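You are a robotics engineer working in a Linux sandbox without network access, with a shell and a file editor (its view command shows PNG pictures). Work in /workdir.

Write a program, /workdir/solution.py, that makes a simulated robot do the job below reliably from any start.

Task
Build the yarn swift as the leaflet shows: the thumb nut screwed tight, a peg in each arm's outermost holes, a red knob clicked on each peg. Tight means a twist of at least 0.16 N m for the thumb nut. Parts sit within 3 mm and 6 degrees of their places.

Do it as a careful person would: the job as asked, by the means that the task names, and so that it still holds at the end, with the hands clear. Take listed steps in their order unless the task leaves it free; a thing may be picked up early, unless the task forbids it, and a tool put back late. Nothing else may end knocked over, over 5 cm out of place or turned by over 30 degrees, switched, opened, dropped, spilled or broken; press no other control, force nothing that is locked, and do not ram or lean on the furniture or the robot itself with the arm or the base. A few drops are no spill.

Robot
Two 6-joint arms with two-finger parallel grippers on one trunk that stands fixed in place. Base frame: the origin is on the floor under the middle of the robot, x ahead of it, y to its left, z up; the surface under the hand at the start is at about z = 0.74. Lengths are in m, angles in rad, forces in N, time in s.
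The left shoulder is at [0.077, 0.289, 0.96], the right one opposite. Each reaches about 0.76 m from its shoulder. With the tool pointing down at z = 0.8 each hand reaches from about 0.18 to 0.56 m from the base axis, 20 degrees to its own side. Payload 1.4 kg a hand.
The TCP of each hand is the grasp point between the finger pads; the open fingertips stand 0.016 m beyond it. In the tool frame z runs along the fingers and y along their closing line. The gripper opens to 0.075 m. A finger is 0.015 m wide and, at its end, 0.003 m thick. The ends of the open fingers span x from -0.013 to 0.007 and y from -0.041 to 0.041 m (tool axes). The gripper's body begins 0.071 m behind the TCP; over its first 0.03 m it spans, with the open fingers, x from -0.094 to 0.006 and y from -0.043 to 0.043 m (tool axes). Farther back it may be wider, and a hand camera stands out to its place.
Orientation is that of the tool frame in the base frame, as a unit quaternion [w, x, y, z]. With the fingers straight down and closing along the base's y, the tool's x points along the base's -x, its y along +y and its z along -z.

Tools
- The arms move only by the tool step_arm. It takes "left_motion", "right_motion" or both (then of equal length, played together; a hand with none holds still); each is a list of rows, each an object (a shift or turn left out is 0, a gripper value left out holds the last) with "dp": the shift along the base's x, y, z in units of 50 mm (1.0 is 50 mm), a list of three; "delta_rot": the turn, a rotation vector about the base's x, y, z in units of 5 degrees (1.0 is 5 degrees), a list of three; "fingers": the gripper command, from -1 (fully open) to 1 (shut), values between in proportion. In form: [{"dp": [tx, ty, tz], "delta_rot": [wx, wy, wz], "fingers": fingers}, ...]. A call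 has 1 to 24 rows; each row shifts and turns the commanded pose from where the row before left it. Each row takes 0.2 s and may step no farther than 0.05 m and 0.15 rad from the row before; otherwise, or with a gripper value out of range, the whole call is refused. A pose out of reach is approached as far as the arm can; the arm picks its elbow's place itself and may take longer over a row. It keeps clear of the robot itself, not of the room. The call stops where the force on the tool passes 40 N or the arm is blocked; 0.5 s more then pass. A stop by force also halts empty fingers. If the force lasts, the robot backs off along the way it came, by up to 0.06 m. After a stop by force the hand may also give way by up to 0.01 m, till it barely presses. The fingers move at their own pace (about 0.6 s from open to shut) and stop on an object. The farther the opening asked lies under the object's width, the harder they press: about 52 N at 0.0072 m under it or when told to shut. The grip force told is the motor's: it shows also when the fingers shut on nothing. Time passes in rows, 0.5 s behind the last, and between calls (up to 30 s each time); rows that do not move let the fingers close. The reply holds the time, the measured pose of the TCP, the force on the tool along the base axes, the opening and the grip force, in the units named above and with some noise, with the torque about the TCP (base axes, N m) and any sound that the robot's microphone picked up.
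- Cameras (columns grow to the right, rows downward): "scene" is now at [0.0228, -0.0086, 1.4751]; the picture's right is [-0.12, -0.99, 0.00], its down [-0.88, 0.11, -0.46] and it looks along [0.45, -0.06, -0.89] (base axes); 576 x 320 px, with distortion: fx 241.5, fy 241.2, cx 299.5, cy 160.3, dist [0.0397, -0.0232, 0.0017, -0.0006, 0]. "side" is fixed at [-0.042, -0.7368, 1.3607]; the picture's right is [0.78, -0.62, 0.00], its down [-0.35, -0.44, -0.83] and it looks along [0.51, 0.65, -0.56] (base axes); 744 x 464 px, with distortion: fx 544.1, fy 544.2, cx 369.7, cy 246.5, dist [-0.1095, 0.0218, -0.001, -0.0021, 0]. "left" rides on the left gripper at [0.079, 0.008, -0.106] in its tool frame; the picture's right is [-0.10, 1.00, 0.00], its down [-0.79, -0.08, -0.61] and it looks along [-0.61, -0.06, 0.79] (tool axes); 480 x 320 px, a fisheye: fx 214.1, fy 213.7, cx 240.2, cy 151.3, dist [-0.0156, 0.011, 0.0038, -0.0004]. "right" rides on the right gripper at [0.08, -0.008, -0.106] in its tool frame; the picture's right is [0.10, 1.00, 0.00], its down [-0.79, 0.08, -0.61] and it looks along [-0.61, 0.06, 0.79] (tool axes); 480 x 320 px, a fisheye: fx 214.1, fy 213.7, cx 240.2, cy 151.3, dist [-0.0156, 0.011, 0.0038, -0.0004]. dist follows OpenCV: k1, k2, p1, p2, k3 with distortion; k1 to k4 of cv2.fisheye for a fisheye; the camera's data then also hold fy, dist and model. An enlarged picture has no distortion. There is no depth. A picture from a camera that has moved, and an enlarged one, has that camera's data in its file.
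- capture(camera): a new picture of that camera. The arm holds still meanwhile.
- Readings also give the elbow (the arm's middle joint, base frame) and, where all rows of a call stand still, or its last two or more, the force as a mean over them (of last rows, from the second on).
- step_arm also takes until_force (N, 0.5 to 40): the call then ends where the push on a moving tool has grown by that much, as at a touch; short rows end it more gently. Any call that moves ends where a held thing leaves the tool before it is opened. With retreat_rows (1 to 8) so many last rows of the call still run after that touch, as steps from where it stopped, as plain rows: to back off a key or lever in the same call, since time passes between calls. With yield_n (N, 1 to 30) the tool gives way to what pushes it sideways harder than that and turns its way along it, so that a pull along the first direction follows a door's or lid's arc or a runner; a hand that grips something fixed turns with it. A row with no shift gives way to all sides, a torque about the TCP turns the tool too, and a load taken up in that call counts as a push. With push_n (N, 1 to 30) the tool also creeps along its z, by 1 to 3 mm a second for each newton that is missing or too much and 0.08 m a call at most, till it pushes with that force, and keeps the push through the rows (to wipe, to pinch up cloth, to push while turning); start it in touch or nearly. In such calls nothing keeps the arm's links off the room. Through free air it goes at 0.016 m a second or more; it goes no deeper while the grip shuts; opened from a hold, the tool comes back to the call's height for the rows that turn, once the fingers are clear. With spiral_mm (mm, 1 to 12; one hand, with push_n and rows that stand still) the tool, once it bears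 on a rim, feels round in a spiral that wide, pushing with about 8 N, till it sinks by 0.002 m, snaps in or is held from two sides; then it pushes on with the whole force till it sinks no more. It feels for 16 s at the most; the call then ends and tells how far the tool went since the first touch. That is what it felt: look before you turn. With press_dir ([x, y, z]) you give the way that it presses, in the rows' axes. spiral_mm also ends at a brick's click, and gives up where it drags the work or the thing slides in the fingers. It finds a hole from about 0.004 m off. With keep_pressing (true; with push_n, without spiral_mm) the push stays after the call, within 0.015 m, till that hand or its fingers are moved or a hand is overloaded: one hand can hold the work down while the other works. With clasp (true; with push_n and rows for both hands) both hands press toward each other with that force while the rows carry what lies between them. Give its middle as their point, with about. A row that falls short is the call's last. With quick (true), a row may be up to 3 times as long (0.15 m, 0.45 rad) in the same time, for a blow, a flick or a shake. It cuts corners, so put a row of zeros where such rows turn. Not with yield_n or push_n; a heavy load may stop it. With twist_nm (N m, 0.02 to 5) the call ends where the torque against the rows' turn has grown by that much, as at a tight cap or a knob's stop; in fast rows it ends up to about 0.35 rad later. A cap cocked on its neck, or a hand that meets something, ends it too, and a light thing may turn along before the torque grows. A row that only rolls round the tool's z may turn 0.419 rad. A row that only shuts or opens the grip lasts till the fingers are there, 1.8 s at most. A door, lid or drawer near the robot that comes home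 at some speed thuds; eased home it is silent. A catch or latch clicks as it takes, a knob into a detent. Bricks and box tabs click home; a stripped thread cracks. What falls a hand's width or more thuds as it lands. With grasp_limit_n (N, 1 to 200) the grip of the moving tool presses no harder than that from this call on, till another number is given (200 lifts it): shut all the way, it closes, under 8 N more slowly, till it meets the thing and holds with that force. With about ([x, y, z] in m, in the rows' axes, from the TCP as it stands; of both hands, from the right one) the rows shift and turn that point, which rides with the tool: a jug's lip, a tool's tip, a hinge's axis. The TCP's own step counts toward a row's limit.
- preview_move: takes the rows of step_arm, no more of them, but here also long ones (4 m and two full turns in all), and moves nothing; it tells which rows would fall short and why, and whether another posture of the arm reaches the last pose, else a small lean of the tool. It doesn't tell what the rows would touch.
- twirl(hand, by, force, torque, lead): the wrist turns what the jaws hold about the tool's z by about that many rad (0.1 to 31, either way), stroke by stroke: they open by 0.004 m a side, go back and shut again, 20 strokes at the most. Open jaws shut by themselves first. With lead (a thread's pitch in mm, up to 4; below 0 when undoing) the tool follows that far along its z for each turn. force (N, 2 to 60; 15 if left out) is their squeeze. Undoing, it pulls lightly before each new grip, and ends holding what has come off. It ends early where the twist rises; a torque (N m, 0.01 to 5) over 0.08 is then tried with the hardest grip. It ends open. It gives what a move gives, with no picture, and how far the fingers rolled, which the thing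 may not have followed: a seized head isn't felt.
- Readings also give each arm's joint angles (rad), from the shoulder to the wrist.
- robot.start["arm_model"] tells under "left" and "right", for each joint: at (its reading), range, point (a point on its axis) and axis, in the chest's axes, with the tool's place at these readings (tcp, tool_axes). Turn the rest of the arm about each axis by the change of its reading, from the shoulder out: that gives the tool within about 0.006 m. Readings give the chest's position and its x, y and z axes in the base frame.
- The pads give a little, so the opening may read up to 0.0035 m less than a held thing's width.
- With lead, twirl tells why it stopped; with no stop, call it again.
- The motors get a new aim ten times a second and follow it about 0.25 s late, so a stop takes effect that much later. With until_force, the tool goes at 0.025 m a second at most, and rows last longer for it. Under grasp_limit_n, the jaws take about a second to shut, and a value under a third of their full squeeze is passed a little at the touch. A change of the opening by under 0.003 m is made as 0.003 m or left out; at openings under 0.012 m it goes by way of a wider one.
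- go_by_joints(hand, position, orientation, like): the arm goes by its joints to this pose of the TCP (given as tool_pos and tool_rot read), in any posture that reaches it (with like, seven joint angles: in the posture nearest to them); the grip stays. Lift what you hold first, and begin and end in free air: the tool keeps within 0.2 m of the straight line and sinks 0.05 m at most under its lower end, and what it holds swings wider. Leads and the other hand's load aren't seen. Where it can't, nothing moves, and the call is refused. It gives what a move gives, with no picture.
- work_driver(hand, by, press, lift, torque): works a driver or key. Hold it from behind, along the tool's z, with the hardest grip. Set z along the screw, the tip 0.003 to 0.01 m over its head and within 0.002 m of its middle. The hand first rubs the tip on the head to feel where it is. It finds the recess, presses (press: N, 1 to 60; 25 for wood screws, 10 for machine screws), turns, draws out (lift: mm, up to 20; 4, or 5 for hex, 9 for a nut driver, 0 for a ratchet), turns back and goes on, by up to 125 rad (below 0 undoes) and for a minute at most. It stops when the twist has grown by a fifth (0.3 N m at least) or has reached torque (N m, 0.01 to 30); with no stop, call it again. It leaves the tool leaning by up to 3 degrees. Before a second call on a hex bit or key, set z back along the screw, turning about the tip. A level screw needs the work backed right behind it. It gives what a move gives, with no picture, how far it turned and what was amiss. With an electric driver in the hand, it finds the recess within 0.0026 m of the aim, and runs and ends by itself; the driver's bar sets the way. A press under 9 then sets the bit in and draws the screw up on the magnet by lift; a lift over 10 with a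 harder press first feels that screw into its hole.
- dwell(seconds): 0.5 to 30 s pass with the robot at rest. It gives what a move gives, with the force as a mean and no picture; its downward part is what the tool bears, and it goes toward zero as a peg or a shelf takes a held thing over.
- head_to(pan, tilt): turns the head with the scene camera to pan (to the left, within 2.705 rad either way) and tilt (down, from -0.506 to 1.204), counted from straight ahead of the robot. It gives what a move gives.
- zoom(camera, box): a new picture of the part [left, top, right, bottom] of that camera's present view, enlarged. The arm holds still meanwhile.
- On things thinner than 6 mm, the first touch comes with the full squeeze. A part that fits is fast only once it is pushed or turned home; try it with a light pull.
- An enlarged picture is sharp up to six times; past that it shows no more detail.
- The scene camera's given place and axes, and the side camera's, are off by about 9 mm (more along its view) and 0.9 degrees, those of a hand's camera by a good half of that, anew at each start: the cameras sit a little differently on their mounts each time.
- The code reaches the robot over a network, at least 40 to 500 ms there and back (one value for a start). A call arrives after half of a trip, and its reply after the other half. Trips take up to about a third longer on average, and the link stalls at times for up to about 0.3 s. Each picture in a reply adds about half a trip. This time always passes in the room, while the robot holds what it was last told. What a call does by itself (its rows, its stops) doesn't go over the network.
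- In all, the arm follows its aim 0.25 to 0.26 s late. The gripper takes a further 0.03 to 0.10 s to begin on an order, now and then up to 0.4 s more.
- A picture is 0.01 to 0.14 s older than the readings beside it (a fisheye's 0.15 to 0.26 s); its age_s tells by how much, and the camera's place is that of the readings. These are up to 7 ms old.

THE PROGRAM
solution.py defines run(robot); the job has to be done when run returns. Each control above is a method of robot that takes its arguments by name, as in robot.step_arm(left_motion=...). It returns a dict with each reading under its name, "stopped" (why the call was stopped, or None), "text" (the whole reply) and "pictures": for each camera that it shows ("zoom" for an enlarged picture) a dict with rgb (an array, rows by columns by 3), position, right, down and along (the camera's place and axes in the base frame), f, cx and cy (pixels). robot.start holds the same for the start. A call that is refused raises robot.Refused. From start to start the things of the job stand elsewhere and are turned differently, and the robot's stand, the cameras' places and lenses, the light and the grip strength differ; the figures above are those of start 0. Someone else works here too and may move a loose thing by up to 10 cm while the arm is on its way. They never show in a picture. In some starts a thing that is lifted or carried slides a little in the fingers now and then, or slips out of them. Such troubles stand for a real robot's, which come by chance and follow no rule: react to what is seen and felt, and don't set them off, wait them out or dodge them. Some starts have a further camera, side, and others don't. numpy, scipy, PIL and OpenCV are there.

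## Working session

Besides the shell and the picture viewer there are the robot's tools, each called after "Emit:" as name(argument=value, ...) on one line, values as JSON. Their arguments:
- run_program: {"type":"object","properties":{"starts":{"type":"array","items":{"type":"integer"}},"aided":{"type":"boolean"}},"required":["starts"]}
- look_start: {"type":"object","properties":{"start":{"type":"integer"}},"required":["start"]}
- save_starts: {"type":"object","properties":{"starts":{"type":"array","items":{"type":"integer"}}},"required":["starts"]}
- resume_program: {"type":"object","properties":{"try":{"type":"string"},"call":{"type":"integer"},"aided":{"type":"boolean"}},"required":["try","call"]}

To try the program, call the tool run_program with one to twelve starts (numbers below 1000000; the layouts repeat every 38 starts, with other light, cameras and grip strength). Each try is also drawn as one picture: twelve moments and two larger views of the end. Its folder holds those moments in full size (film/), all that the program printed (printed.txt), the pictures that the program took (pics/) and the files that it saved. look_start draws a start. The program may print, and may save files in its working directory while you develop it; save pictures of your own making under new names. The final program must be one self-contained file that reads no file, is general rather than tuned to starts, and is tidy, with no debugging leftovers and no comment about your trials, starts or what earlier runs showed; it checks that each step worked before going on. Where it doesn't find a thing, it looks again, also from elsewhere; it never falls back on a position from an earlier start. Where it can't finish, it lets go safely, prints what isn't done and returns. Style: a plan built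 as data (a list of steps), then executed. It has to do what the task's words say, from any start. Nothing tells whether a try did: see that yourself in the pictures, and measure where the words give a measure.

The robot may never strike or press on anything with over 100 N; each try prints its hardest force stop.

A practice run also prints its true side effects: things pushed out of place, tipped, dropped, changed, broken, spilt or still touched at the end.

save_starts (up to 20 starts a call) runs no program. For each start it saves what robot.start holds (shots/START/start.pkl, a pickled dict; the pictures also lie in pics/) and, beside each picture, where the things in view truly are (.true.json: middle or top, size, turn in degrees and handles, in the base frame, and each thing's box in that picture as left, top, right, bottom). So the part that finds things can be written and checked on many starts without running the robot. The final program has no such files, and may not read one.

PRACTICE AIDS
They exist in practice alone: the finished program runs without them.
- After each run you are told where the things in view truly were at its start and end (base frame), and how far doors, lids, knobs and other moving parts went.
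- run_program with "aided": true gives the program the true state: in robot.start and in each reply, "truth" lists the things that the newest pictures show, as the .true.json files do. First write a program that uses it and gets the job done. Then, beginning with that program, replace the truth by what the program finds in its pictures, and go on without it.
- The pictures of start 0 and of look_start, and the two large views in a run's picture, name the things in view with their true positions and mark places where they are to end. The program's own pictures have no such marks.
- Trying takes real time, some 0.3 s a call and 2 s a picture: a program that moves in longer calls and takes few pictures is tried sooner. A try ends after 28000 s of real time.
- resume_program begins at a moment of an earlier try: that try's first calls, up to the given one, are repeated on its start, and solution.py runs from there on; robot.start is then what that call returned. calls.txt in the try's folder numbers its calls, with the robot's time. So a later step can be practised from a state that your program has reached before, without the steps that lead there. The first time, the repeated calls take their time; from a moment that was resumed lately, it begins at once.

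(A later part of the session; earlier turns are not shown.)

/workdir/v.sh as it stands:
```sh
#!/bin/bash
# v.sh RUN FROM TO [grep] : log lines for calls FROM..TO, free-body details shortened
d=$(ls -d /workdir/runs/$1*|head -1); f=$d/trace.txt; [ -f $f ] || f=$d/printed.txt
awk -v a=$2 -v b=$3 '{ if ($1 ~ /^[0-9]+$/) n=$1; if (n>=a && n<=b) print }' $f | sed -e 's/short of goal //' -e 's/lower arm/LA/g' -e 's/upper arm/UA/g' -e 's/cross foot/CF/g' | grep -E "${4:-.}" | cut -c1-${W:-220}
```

```bash
cd /workdir && W=200 ./v.sh 039_start10 25 130
```

```text
  25  look [0.8 6.6 -2.4 -0.2 0.5 0] board 0.89 | foot [0.3 -2.9 0.8 0 -0.4 0.1] 0.84/345 E[-9,-8,0]y1t2/2
  26  soft  [2.7 -1.4 -1.6 -0.3 -0.3 -0.1] F [0.5 1.1 1.7] tz -0.10 open 0.0294
  26  let_go left 0.050
  27   grip 0.042 ->0.0423
  28  inspect left foot@[431, -35, 749]
  30   look [1.0 0.5 0.7 0.1 -0.1 0] board 0.78 | foot [0.4 1.0 0 0 0 -0.1] 0.97/431 E[-10,-8,0]y0t0/0
#### done: set the foot within reach 17 calls
== checkpoint real 112s call 30
  30 relocate nut@[312, -67, 744]
  30  take <c3.0 left nut@[312, -67, 744] pitch 4 along 0 roll 0 tilt 17>
  31   travel left [287, -62, 811] off [3.8 -2.4 2.9 -0.1 -0.1 0.3]
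  31   inspect left nut@[312, -67, 744]
  33    look [-4.3 -6.3 0.6 -0.1 -0.9 -0.1] board 1.00 | nut [-2.7 -1.7 0.9 0 -0.1 -0.2] 0.44/114 E[-11,-7,4]t18/0
  33   -> take False
#### done: clear the room for the swift 3 calls
== checkpoint real 117s call 33
  33 take <c5.0 left CF@[543, 239, 749] pitch -8 along 28 roll -5 tilt 0>
  35  travel left [536, 274, 820] off [1.9 -5.7 -3.7 -0.5 -0.1 -1.0]
  35  inspect left CF@[543, 239, 749]
  37   look [-2.2 0.8 2.5 -1.7 0.5 -0.3] board 0.98 | CF [-0.6 -0.2 0 0 0 -0.1] 0.86/292 E[-11,-7,0]y0t0/0
  39  trim 1 x [-0.1 -0.9 -1.5 0 -0.4 0] -> [-1.1 -0.6 -1.2 0 0.1 0.1] left 0.8
  40  grip 0.000 ->0.0000
lap the CF over the foot: the fingers have not closed on the CF
  40 recover
  41  soft  [0 -0.3 -0.3 0 0 0] F [-2.8 -0.2 -0.9] tz 0.01 open 0.0000
  42  grip 0.014 ->0.0141
  43  soft  [-5.0 -0.8 -6.7 0 0.9 0] F [-0.1 0.4 -2.0] tz 0.00 open 0.0141
== checkpoint real 128s call 43
  44 travel left [260, 370, 1010] off [0.5 4.6 -6.1 -0.5 1.7 0.1]
#### done: find the parts 4 calls
== checkpoint real 132s call 47
  47 take <c5.4 left CF@[544, 238, 749] pitch 0 along 27 roll 5 tilt 0>
  48  travel left [539, 211, 819] off [0.6 1.8 8.1 0 -0.2 0.7]
  48  inspect left CF@[544, 238, 749]
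  50   look [3 -11 -0 0 -1 0] board 0.97 | CF [0.9 9.5 0 0 0 -1.8] 0.91/258 E[-12,-6,0]y1t0/0
  50  -> take False
  50 take <c5.4 left CF@[553, 238, 749] pitch 0 along 27 roll 5 tilt 0>
  51  travel left [547, 211, 819] off [-3.5 -4.8 -3.3 0.3 0.7 -0.5]
  51  inspect left CF@[553, 238, 749]
  53   look [0.6 -2.0 0.4 0 -0.1 -0.2] board 0.97 | CF [-0.3 0.3 0 0 0 -0.2] 0.97/357 E[-12,-6,0]y0t0/0
  55  trim 1 x [1.5 -0.2 -2.7 -0.1 -0.3 0.1] -> [-0.8 -0.6 -1.0 0.1 0.3 0] left 0.7
  56  grip 0.000 ->0.0294
  56  forget CF@[553, 238, 749]
  57  -> take True
  57 insert left foot@[432, -35, 749] 
  59  travel left [439, -9, 872] off [-0.8 -4.4 5.2 -0.5 -0.4 -0.1]
  59  line_up left foot@[432, -35, 749]  0.081  0
  61   look [-8 20 -3 0 1 0] board 1.00 | CF [0.5 -2.5 3.0 0.4 0.1 -0.5] 0.83/276 E[-10,-8,3]y0t2/4 | foot [-0.4 0.3 0 0 0 0.1] 0.83/246 E[-10,-8,0]y1t0/0
  67   trim 6 x [6 -24 -9 -1 -3 0] -> [0.1 0.5 0.6 0.1 -0.3 1.1] left 0.9
  69   look [-0.4 -1.3 0.2 -0.1 0 -0.1] board 0.96 | CF [0.2 -0.2 -0.4 -0.7 0.4 0.1] 0.82/274 E[-10,-8,3]y0t1/7 | foot [0.1 0.1 0 0 0 0] 0.83/272 E[-10,-8,0]y1t0/0
  70   trim 1 x [0.5 1.7 0.8 0.7 0.3 1.2] -> [-0.3 -0.5 0.6 0.3 0.1 0] left 0.7
  72   look [-0.6 -1.0 -0.4 -0.1 0.1 -0.1] board 1.00 | CF [0 0 -0.1 0 0.1 0] 0.81/273 E[-10,-8,3]y0t1/7 | foot [0.2 -0.1 0 0 0 -0.1] 0.84/273 E[-10,-8,0]y1t0/0
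  72   trim 0 x [0.6 0.4 1.1 0.4 0 0.1] -> [0.6 0.4 1.1 0.4 0 0.1] left 0.8
  73  soft  [-0.7 0.9 -4.0 0.5 0.5 0] F [-3.1 2.7 0.1] tz -0.01 open 0.0294
  73  slide_down left  
  74   soft  [0.3 1.2 -4.1 0.3 0.2 0.1] F [0.2 -0.3 1.4] tz -0.12 open 0.0294
  75   soft  [-0.9 0.1 -3.2 0.1 0.1 -0.1] F [-0.5 -1.1 1.3] tz 0.01 open 0.0294
  76   soft  [0.7 1.9 -1.9 0.2 0.3 0.2] F [-2.5 0.9 0] tz -0.01 open 0.0294
  77   soft  [0 0.1 -2.0 0.2 0.1 -0.1] F [-3.0 1.8 0.7] tz -0.06 open 0.0294
  79   look [-0.3 0 1.5 0.1 -0.5 0] board 1.00 | CF [-0.7 -0.2 -1.6 0 -1.6 0.2] 0.74/227 E[-11,-9,1]y1t2/6 | foot [0.1 0.3 0 0 0 0.1] 0.76/442 E[-9,-7,0]y1t0/0
  79   trim 0 x [0.2 1.1 -1.9 -1.4 1.0 -0.2] -> [0.2 1.1 -1.9 -1.4 1.0 -0.2] left 0.7
  80   soft  [0 1.6 -8.0 0.4 0.1 0.3] F [-1.3 0.1 2.7] tz 0.13 open 0.0294
  81   push 5 [-0.2 0.5 -6.6 0 0 0.1] F [-2.3 0.2 9.3] tz -0.10 open 0.0294
  82   soft  [0.7 2.6 -3.7 0.4 0 0.2] F [-2.1 2.0 -0.9] tz -0.01 open 0.0294
  82   -> slide_down False
the CF did not go in; once more
  83  soft  [-2.5 -1.4 -0.8 -0.4 0.1 -0.6] F [1.1 -0.6 -3.7] tz -0.06 open 0.0294
  83  line_up left foot@[433, -34, 749]  0.081  -0.002
  85   look [-1.1 -1.3 -1.9 -0.1 0.2 -0.2] board 1.00 | CF [0.8 0 1.5 -0.2 1.4 -0.2] 0.83/288 E[-10,-8,2]y1t1/5 | foot [1.3 0.8 0 0 0 0] 0.92/266 E[-10,-7,0]y1t0/0
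  87   trim 2 x [1.2 -0.6 -8.5 0.8 -0.9 -0.2] -> [-0.5 -0.1 -0.2 -0.2 -0.7 -1.1] left 0.8
  89   look [0.9 2.1 1.6 0.2 -0.4 0.4] board 1.00 | CF [0 0.1 0.1 0.1 -0.1 0] 0.81/275 E[-11,-9,2]y0t0/5 | foot [0.1 -0.4 0 0 0 0.1] 0.86/266 E[-10,-7,0]y1t0/0
  92   trim 3 x [-1.7 -2.8 -1.8 -0.4 -0.4 -1.5] -> [-0.1 0.4 0.6 -0.1 -0.4 0.1] left 0.8
  94   look [0.5 1.0 -0.4 0 -0.1 0.2] board 0.99 | CF [0 0 0.2 0.1 -0.1 0] 0.81/259 E[-11,-9,2]y1t0/5 | foot [-0.1 0.1 0 0 0 0] 0.85/272 E[-10,-7,0]y1t0/0
  96   trim 2 x [-0.7 -0.4 0.9 -0.2 -0.4 -0.1] -> [-0.5 -0.2 -0.7 0 -0.3 0.8] left 0.7
  98   look [0.1 0 -0.5 0 0.1 -0.1] board 0.97 | CF [0 0 -0.1 0 0.2 0] 0.80/262 E[-11,-8,2]y1t1/6 | foot [0.3 0.2 0 0 0 0] 0.84/272 E[-10,-7,0]y1t0/0
  98   trim 0 x [-0.3 0 -0.1 0.2 -0.4 0.8] -> [-0.3 0 -0.1 0.2 -0.4 0.8] left 0.5
  99  soft  [-2.1 1.1 -8.5 0.7 1.0 0] F [-5.0 3.5 2.3] tz 0.02 open 0.0294
 100  push 4 [-2.6 -0.1 -7.7 0.4 0.8 -0.2] F [-2.8 2.0 5.2] tz 0.01 open 0.0294
 100  slide_down left  
 100   -> slide_down False
the CF did not go in; once more
 101  soft  [-0.6 -1.2 3.6 -0.3 -0.3 0] F [-0.3 1.1 -2.9] tz -0.07 open 0.0294
 101  line_up left foot@[434, -34, 749]  0.081  0.002
 103   look [-0.3 -0.4 -0.8 -0.1 0.2 0] board 1.00 | CF [0 -0.1 0 -0.1 0.3 0] 0.83/281 E[-11,-8,3]y1t1/5 | foot [-0.1 -0.1 0 0 0 0] 0.85/270 E[-10,-7,0]y1t0/0
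 107   trim 4 x [0.5 -2.4 -0.1 -0.2 -1.1 0] -> [-0.1 0.4 -0.3 0.6 -0.7 1.3] left 0.8
 109   look [-0.1 0.2 0.8 0.1 0 0.1] board 0.96 | CF [0 0 0.1 0 0 0] 0.84/274 E[-11,-8,3]y1t1/5 | foot [0 0.1 0 0 0 0] 0.86/268 E[-10,-7,0]y1t0/0
 109   trim 0 x [0.1 0.4 -1.2 0.5 -0.7 1.1] -> [0.1 0.4 -1.2 0.5 -0.7 1.1] left 0.8
 110  soft  [0.3 -0.1 1.2 -0.1 -0.2 -0.1] F [-3.8 2.9 0.1] tz -0.02 open 0.0294
 110  slide_down left  
 111   soft  [1.3 0.6 1.6 -0.2 -0.5 0.2] F [8.8 -5.0 -1.0] tz -0.07 open 0.0294
 112   soft  [-0.1 -0.9 -1.9 -0.1 -0.3 -0.1] F [0.2 0 1.7] tz -0.08 open 0.0294
 113   soft  [1.8 1.4 1.4 -0.1 -0.1 0.3] F [0.2 0.5 1.5] tz -0.06 open 0.0294
 115   look [1.6 1.1 1.1 -0.1 0.1 0] board 0.97 | CF [-0.9 -0.1 -1.4 0 -1.0 0.1] 0.77/232 E[-10,-9,1]y1t1/5 | foot [-0.3 0.3 0 0 0 0] 0.75/457 E[-10,-8,0]y1t0/0
 115   trim 0 x [0.3 1.6 1.6 -0.9 0 0.1] -> [0.3 1.6 1.6 -0.9 0 0.1] left 0.8
 116   soft  [-0.6 1.3 -8.2 0.3 -0.4 0] F [2.5 -1.2 6.7] tz 0.08 open 0.0294
 117   push 5 [0.3 1.7 -6.9 -0.1 -0.3 0.1] F [2 -1 11] tz -0.02 open 0.0294
 118   soft  [-0.4 0.6 -2.5 0.2 -0.1 -0.2] F [2.4 -0.4 0] tz -0.03 open 0.0294
 118   -> slide_down False
the CF did not go in; once more
 119  soft  [-3.2 -1.3 0.4 -0.1 -0.3 -0.2] F [0.1 -0.5 -3.6] tz 0.04 open 0.0294
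 119  line_up left foot@[434, -34, 749]  0.081  -0.004
 121   look [-1.9 -3.3 -1.5 0 0.2 -0.3] board 1.00 | CF [1.0 0 1.2 -0.1 0.9 -0.2] 0.85/285 E[-10,-9,2]y0t1/5 | foot [1.3 0.2 0 0 0 0] 0.88/270 E[-10,-7,0]y1t0/0
 123   trim 2 x [1.9 1.6 -9.2 0.4 -1.2 0.3] -> [-0.1 0.2 0.7 -0.7 -1.2 0.6] left 0.7
 125   look [-0.5 0.3 -0.3 0 0 0.1] board 1.00 | CF [-0.1 0.1 0 0.1 0 0.1] 0.83/268 E[-10,-8,2]y0t1/4 | foot [0.7 1.3 0 0 0 0.1] 0.94/270 E[-10,-8,0]y1t0/0
 128   trim 3 x [1.5 1.1 0.9 -0.7 -1.3 0.6] -> [0.1 0 0.4 -0.8 -1.1 0.5] left 0.7
 129  soft  [0.3 2.3 -6.8 0.5 0.6 0.1] F [-7.8 5.7 -1.5] tz -0.02 open 0.0294
 130  push 4 [1.6 -1.2 9.7 -0.9 -0.9 0.2] F [-7.2 4.1 -1.3] tz 0.06 open 0.0294
 130  slide_down left  
```

```bash
cd /workdir && cat src/c_vision.py
```

```text
# --------------------------------------------------------------------------- fitting pictures

def features(rgb):
    """Two hues and a lightness, all such that a colour cast cancels in a difference."""
    r, g, b = np.moveaxis(np.log(np.asarray(rgb, np.float32) + 12), -1, 0)
    return np.stack([r - g, 0.7 * (b - g), 0.15 * (r + g + b)], -1)


MAT_LOOK = np.float32([-0.18, -0.1, 2.3])
SWELL = 0.25 * MM                                         # how much an outline may be off its model all round


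class View:
    """One picture with its lens."""

    def __init__(self, picture):
        self.rgb = np.asarray(picture["rgb"], np.float32)
        self.smooth = cv2.GaussianBlur(self.rgb, (0, 0), 0.7)
        self.features = features(self.smooth)
        self.green = np.float32((self.features[..., :2] < (-0.05, -0.02)).all(-1))
        greens = self.features[self.green > 0]
        self.tones = self.features - (np.median(greens, 0) if len(greens) > 500 else MAT_LOOK)
        self.f = np.array([picture["f"], picture.get("fy", picture["f"])])
        self.centre = np.array([picture["cx"], picture["cy"]])
        self.size = np.array(self.rgb.shape[1::-1])
        self.dist, self.fisheye = picture.get("dist"), picture.get("model") == "fisheye"
        axes = np.column_stack([picture["right"], picture["down"], picture["along"]])
        self.T = pose(picture["position"], Rotation.from_matrix(axes).as_matrix())

    def project(self, P):
        """Pixels of points given in the camera's axes."""
        xy, z, k = P[..., :2], P[..., 2:], self.dist
        if self.fisheye:
            r = np.linalg.norm(xy, axis=-1, keepdims=True) + 1e-12
            t = np.arctan2(r, z)
            xy = xy / r * t * np.polyval([k[3], k[2], k[1], k[0], 1], t * t)
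        else:
            xy = xy / np.maximum(z, 1e-4)
            if k is not None:
                r = np.minimum((xy ** 2).sum(-1, keepdims=True), 2.5)
                x, y = xy[..., :1], xy[..., 1:]
                xy = xy * np.polyval([k[4], k[1], k[0], 1], r) + np.concatenate(
                    [2 * k[2] * x * y + k[3] * (r + 2 * x * x),
                     k[2] * (r + 2 * y * y) + 2 * k[3] * x * y], -1)
        return xy * self.f + self.centre

    def rays(self, uv):
        """Directions, in the camera's axes, that pixels look along."""
        xy = ((np.asarray(uv, float) - self.centre) / self.f).reshape(-1, 1, 2)
        if self.dist is not None:
            lens = cv2.fisheye if self.fisheye else cv2
            xy = lens.undistortPoints(xy, np.eye(3), np.array(self.dist, float))
        return unit(np.c_[xy.reshape(-1, 2), np.ones(len(xy))])

    def shows(self, uv, margin=3):
        inside = ((uv > margin) & (uv < self.size - 1 - margin)).all(-1)
        if self.fisheye:
            inside &= np.linalg.norm(uv - self.centre, axis=-1) < 0.48 * self.size[0] - margin
        return inside


def read(image, uv):
    return cv2.remap(image, uv.astype(np.float32), None, cv2.INTER_LINEAR,
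                     borderMode=cv2.BORDER_REPLICATE)


def cast(placed, rays):
    """Depth, stuff and body of the first solid on each ray from the camera."""
    depth = np.full(len(rays), np.inf)
    stuff, owner = np.full(len(rays), STUFF.index("unknown")), np.full(len(rays), -1)
    for index, (body, M) in enumerate(placed):
        origin, local = inv(M)[:3, 3], rays @ M[:3, :3]
        for solid in body.solids:
            d = solid.hit(origin, local) - (0.002 if solid.stuff == STUFF.index("hole") else 0)
            nearer = d < depth
            depth[nearer], stuff[nearer], owner[nearer] = d[nearer], solid.stuff, index
    return depth, stuff, owner


class Outline:
    """Points on the edges that a view should show, with the contrast expected across each."""

    def __init__(self, view, placed, only=None, step=4.0):
        found = [np.zeros((0, 8))]
        for index, (body, M) in enumerate(placed):
            if only is None or body in only:
                found += [self._contour(view, solid, M, index, step) for solid in body.solids]
        found = np.vstack(found)
        P, out, owner, stuff = found[:, :3], found[:, 3:6], found[:, 6].astype(int), found[:, 7]
        far = np.linalg.norm(P, axis=1)
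        aside = out * far[:, None] / view.f[0]
        depth, seen, whose = (a.reshape(4, -1) for a in cast(
            placed, unit(np.vstack([P + k * aside for k in (-2.0, -0.6, 0.6, 3.0)]))))
        contrast = PALETTE[:, seen[2]] - PALETTE[:, seen[1]]
        keep = ((seen[0] == stuff) & (seen[1] == stuff) & (whose[1] == owner)
                & (np.abs(depth[1] - far) < 0.008) & (depth[2] > far - 0.003)
                & (seen[2] == seen[3]) & (seen[2] != STUFF.index("unknown"))
                & (seen[2] != STUFF.index("finger"))
                & (np.linalg.norm(contrast[0], axis=1) > 0.12))
        self.P, self.out, self.owner = P[keep], out[keep], owner[keep]
        self.contrast = contrast[:, keep] / np.maximum((contrast[:, keep] ** 2).sum(2, keepdims=True), 0.03)
        self.uv = view.project(self.P)
        along = view.project(self.P + 1e-5 * np.cross(self.out, unit(self.P))) - self.uv
        normal = unit(along[:, ::-1] * [1, -1])
        across = ((view.project(self.P + 1e-5 * self.out) - self.uv) * normal).sum(1) / 1e-5
        self.normal, self.scale = normal * np.sign(across)[:, None], np.abs(across)

    @staticmethod
    def _contour(view, solid, M, index, step):
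        origin = inv(M)[:3, 3]
        a, b, n, m = solid.pieces.transpose(1, 0, 2)
        rim = (((a - origin) * n).sum(1) > 0) != (((a - origin) * m).sum(1) > 0)
        if solid.stuff == STUFF.index("hole"):
            rim = (np.abs(n[:, 2] - m[:, 2]) > 0.5) & (np.abs(a[:, 2] - origin[2])
                                                       < np.abs(solid.centre[2] - origin[2]))
        a, b, outward = apply(M, a[rim]), apply(M, b[rim]), (n + m)[rim]
        ua, ub = view.project(a), view.project(b)
        length = np.linalg.norm(ub - ua, axis=1) * (view.shows(ua, -20) | view.shows(ub, -20))
        length = np.cumsum(np.minimum(length, 100) * (a[:, 2] > 0.01))
        if not len(length) or length[-1] < step:
            return np.zeros((0, 8))
        marks = np.arange(step / 2, length[-1], step)
        k = np.searchsorted(length, marks)
        t = (length[k] - marks) / np.diff(np.r_[0, length])[k]
        P = b[k] + t[:, None] * (a - b)[k]
        out = unit(np.cross((b - a)[k], P))
        if solid.stuff == STUFF.index("hole"):
            outward = outward * [1, 1, 0]
        out *= np.sign((out * (outward[k] @ M[:3, :3].T)).sum(1))[:, None]
        rows = np.c_[P, out, np.full(len(P), index), np.full(len(P), solid.stuff)]
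        return rows[view.shows(view.project(P))]

    def likeness(self, change):
        """How well changes of colour, one row for each point, agree with the expected ones."""
        wanted = self.contrast[:, :, None]
        share = (change * wanted).sum(-1)
        amiss = np.sqrt(np.maximum((change ** 2).sum(-1) * (wanted ** 2).sum(-1) - share ** 2, 0))
        return (share - 0.5 * amiss).max(0)

    def measure(self, view, reach):
        """How many pixels outward each edge truly lies, and whether it was found."""
        s = np.arange(-reach - 3, reach + 4)
        profile = read(view.features, self.uv[:, None] + s[:, None] * self.normal[:, None])
        like = self.likeness(profile[:, 4:] - profile[:, :-4])
        peak = (like[:, 1:-1] >= like[:, :-2]) & (like[:, 1:-1] >= like[:, 2:])
        like, s = like[:, 1:-1] * peak, s[3:-3]
        best = (np.minimum(like, 0.8) * np.exp(-0.6 * (s / reach) ** 2)).argmax(1)
        offset, found = s[best].astype(float), like[np.arange(len(best)), best] > 0.25
        fine = np.arange(-2.5, 2.6, 0.5)
        for _ in range(2):
            colour = read(view.smooth, self.uv[:, None]
                          + (offset[:, None] + fine)[..., None] * self.normal[:, None])
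            inner, outer = colour[:, :2].mean(1, keepdims=True), colour[:, -2:].mean(1, keepdims=True)
            share = ((colour - inner) * (outer - inner)).sum(-1) / (((outer - inner) ** 2).sum(-1) + 1)
            offset += np.clip(5.5 * (0.5 - np.clip(share, 0, 1).mean(1)), -1, 1)
        return offset, found

    def scan(self, view, motions, width):
        """Mean likeness of the outline after each of many motions in the camera's axes."""
        if not len(self.P):
            return np.zeros(len(motions))
        uv = view.project(np.einsum("mij,nj->nmi", motions[:, :3, :3], self.P) + motions[:, :3, 3])
        blurred = cv2.GaussianBlur(view.features, (0, 0), 0.5 * width)
        aside = width * self.normal[:, None]
        like = self.likeness(read(blurred, uv + aside) - read(blurred, uv - aside))
        return (np.clip(like, 0, 0.8) * view.shows(uv)).mean(0)


class Sight:
    """Pictures from one standing camera, whose pose C in the room is known to within cov.

    mount is the camera's pose in the tool's frame, where carried bodies are given.
    """

    def __init__(self, views, C, cov, mount=None):
        self.views, self.C, self.cov, self.mount = list(views), C, cov, mount

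    def frame(self, body):
        return inv(self.mount if body.carried else self.C)

    def place(self, bodies):
        return [(body, self.frame(body) @ body.T) for body in bodies]

    def aim(self, bodies, span):
        """Turns the camera to where the room's edges agree best with the first view."""
        view = self.views[0]
        for span, count in ((span, 15), (span / 5, 7)):
            outline = Outline(view, self.place(bodies), [b for b in bodies if not b.carried], 9)
            grid = np.linspace(-span, span, count)
            turns = list(itertools.product(grid, grid, np.linspace(-span, span, 5) * 0.7))
            motions = np.array([pose(R=turn(w)) for w in turns])
            score = outline.scan(view, motions, max(2.0, view.f[0] * (grid[1] - grid[0]) * 0.7))
            self.C = self.C @ inv(motions[score.argmax()])

    def seek(self, body, bodies, axis, about, turns, span, pace=0.002):
        """Moves a body to where it best agrees with the first view: turned about an axis by
        any of these angles, and shifted across that axis by up to span."""
        view, frame, start, best = self.views[0], self.frame(body), body.T, (-np.inf,)
        steps = np.arange(-span, span + 1e-9, pace)
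        shifts = np.array(list(itertools.product(steps, steps))) @ np.eye(3)[axis == 0]
        width = max(2.0, view.f[0] * pace / np.linalg.norm(apply(frame, about)))
        for group in np.array_split(turns, int(np.ptp(turns) / 0.28) + 1):
            body.place(turned(start, axis * group.mean(), about))
            poses = np.repeat([turned(start, axis * angle, about) for angle in group], len(shifts), 0)
            poses[:, :3, 3] += np.tile(shifts, (len(group), 1))
            outline = Outline(view, self.place(bodies), body.family, 6)
            score = outline.scan(view, frame @ poses @ inv(frame @ body.T), width)
            score -= 0.03 * np.add.outer(np.abs(group), np.linalg.norm(shifts, axis=1) / (span + pace)).ravel()
            best = max(best, (score.max(), poses[score.argmax()]), key=lambda b: b[0])
        body.place(best[1])

    def fit(self, bodies, free=(), reaches=(10, 6, 4, 3, 3), camera=True, only=None, start=None):
        """Adjusts the camera and the free bodies, each held to its prior, to the edges seen."""
        movers = list(free)
        priors = [self.C if start is None else start] + [b.expected for b in movers]
        weights = [np.linalg.inv(c) for c in [self.cov if camera else np.eye(6) * 1e-14]
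                   + [b.cov for b in movers]]
        for reach in reaches:
            placed = self.place(bodies)
            rows, offsets, owners, shown = [np.zeros((0, 6 + 7 * len(movers)))], [[]], [[]], [[]]
            for view in self.views:
                outline = Outline(view, placed, only, 3.0 if view.fisheye else 5.0)
                if len(outline.P):
                    closer = 1.0 if view is self.views[0] or reach < 4 else 1.5
                    offset, found = outline.measure(view, int(reach * closer))
                    rows.append(self._slopes(outline, placed, movers)[found])
                    offsets.append(offset[found])
                    owners.append(outline.owner[found])
                    shown.append(outline.owner)
            J, r = np.vstack(rows), np.concatenate(offsets)
            drift = np.concatenate([untwist(inv(T0) @ T) for T0, T in
                                    zip(priors, [self.C] + [b.seat for b in movers])]
                                   + [np.zeros(len(movers))])
            prior = np.eye(len(drift)) / SWELL ** 2
            for k, w in enumerate(weights):
                prior[6 * k:6 * k + 6, 6 * k:6 * k + 6] = w
            d = np.zeros(len(drift))
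            for width in np.array([1.0, 0.7, 0.5, 0.4, 0.3, 0.25]) * reach:
                w = 0.5 / (1 + ((r - J @ d) / width) ** 2) ** 2
                H = J.T @ (J * w[:, None]) + prior
                d = np.linalg.solve(H, J.T @ (w * r) - prior @ drift)
            self.C = self.C @ twist(d[:6])
            for k, body in enumerate(movers, 1):
                body.place(body.T @ twist(d[6 * k:6 * k + 6]))
        agree = np.concatenate(owners)[np.abs(r - J @ d) < 1.3]
        shown = np.concatenate(shown)
        for index, body in enumerate(bodies):
            if only is None or body in only:
                body.seen = int((shown == index).sum())
                body.support = (agree == index).sum() / max(body.seen, 1)
        return len(agree) / max(len(shown), 1)

    @staticmethod
    def _slopes(outline, placed, movers):
        """Pixels that each edge point moves outward for each motion of camera and bodies,
        and for each body's swelling."""
        g = outline.out * outline.scale[:, None]
        J = np.zeros((len(g), 6 + 7 * len(movers)))
        bodies, frames = zip(*placed)
        in_room = np.array([not body.carried for body in bodies])[outline.owner]
        J[in_room, :6] = -np.c_[g, np.cross(outline.P, g)][in_room]
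        for k, body in enumerate(movers):
            M = frames[bodies.index(body)]
            mine = np.array([other in body.family for other in bodies])[outline.owner]
            J[mine, 6 * k + 6:6 * k + 12] = np.c_[g @ M[:3, :3],
                                                  np.cross(outline.P - M[:3, 3], g) @ M[:3, :3]][mine]
            J[:, k - len(movers)] = outline.scale * (outline.owner == bodies.index(body))
        return J
```

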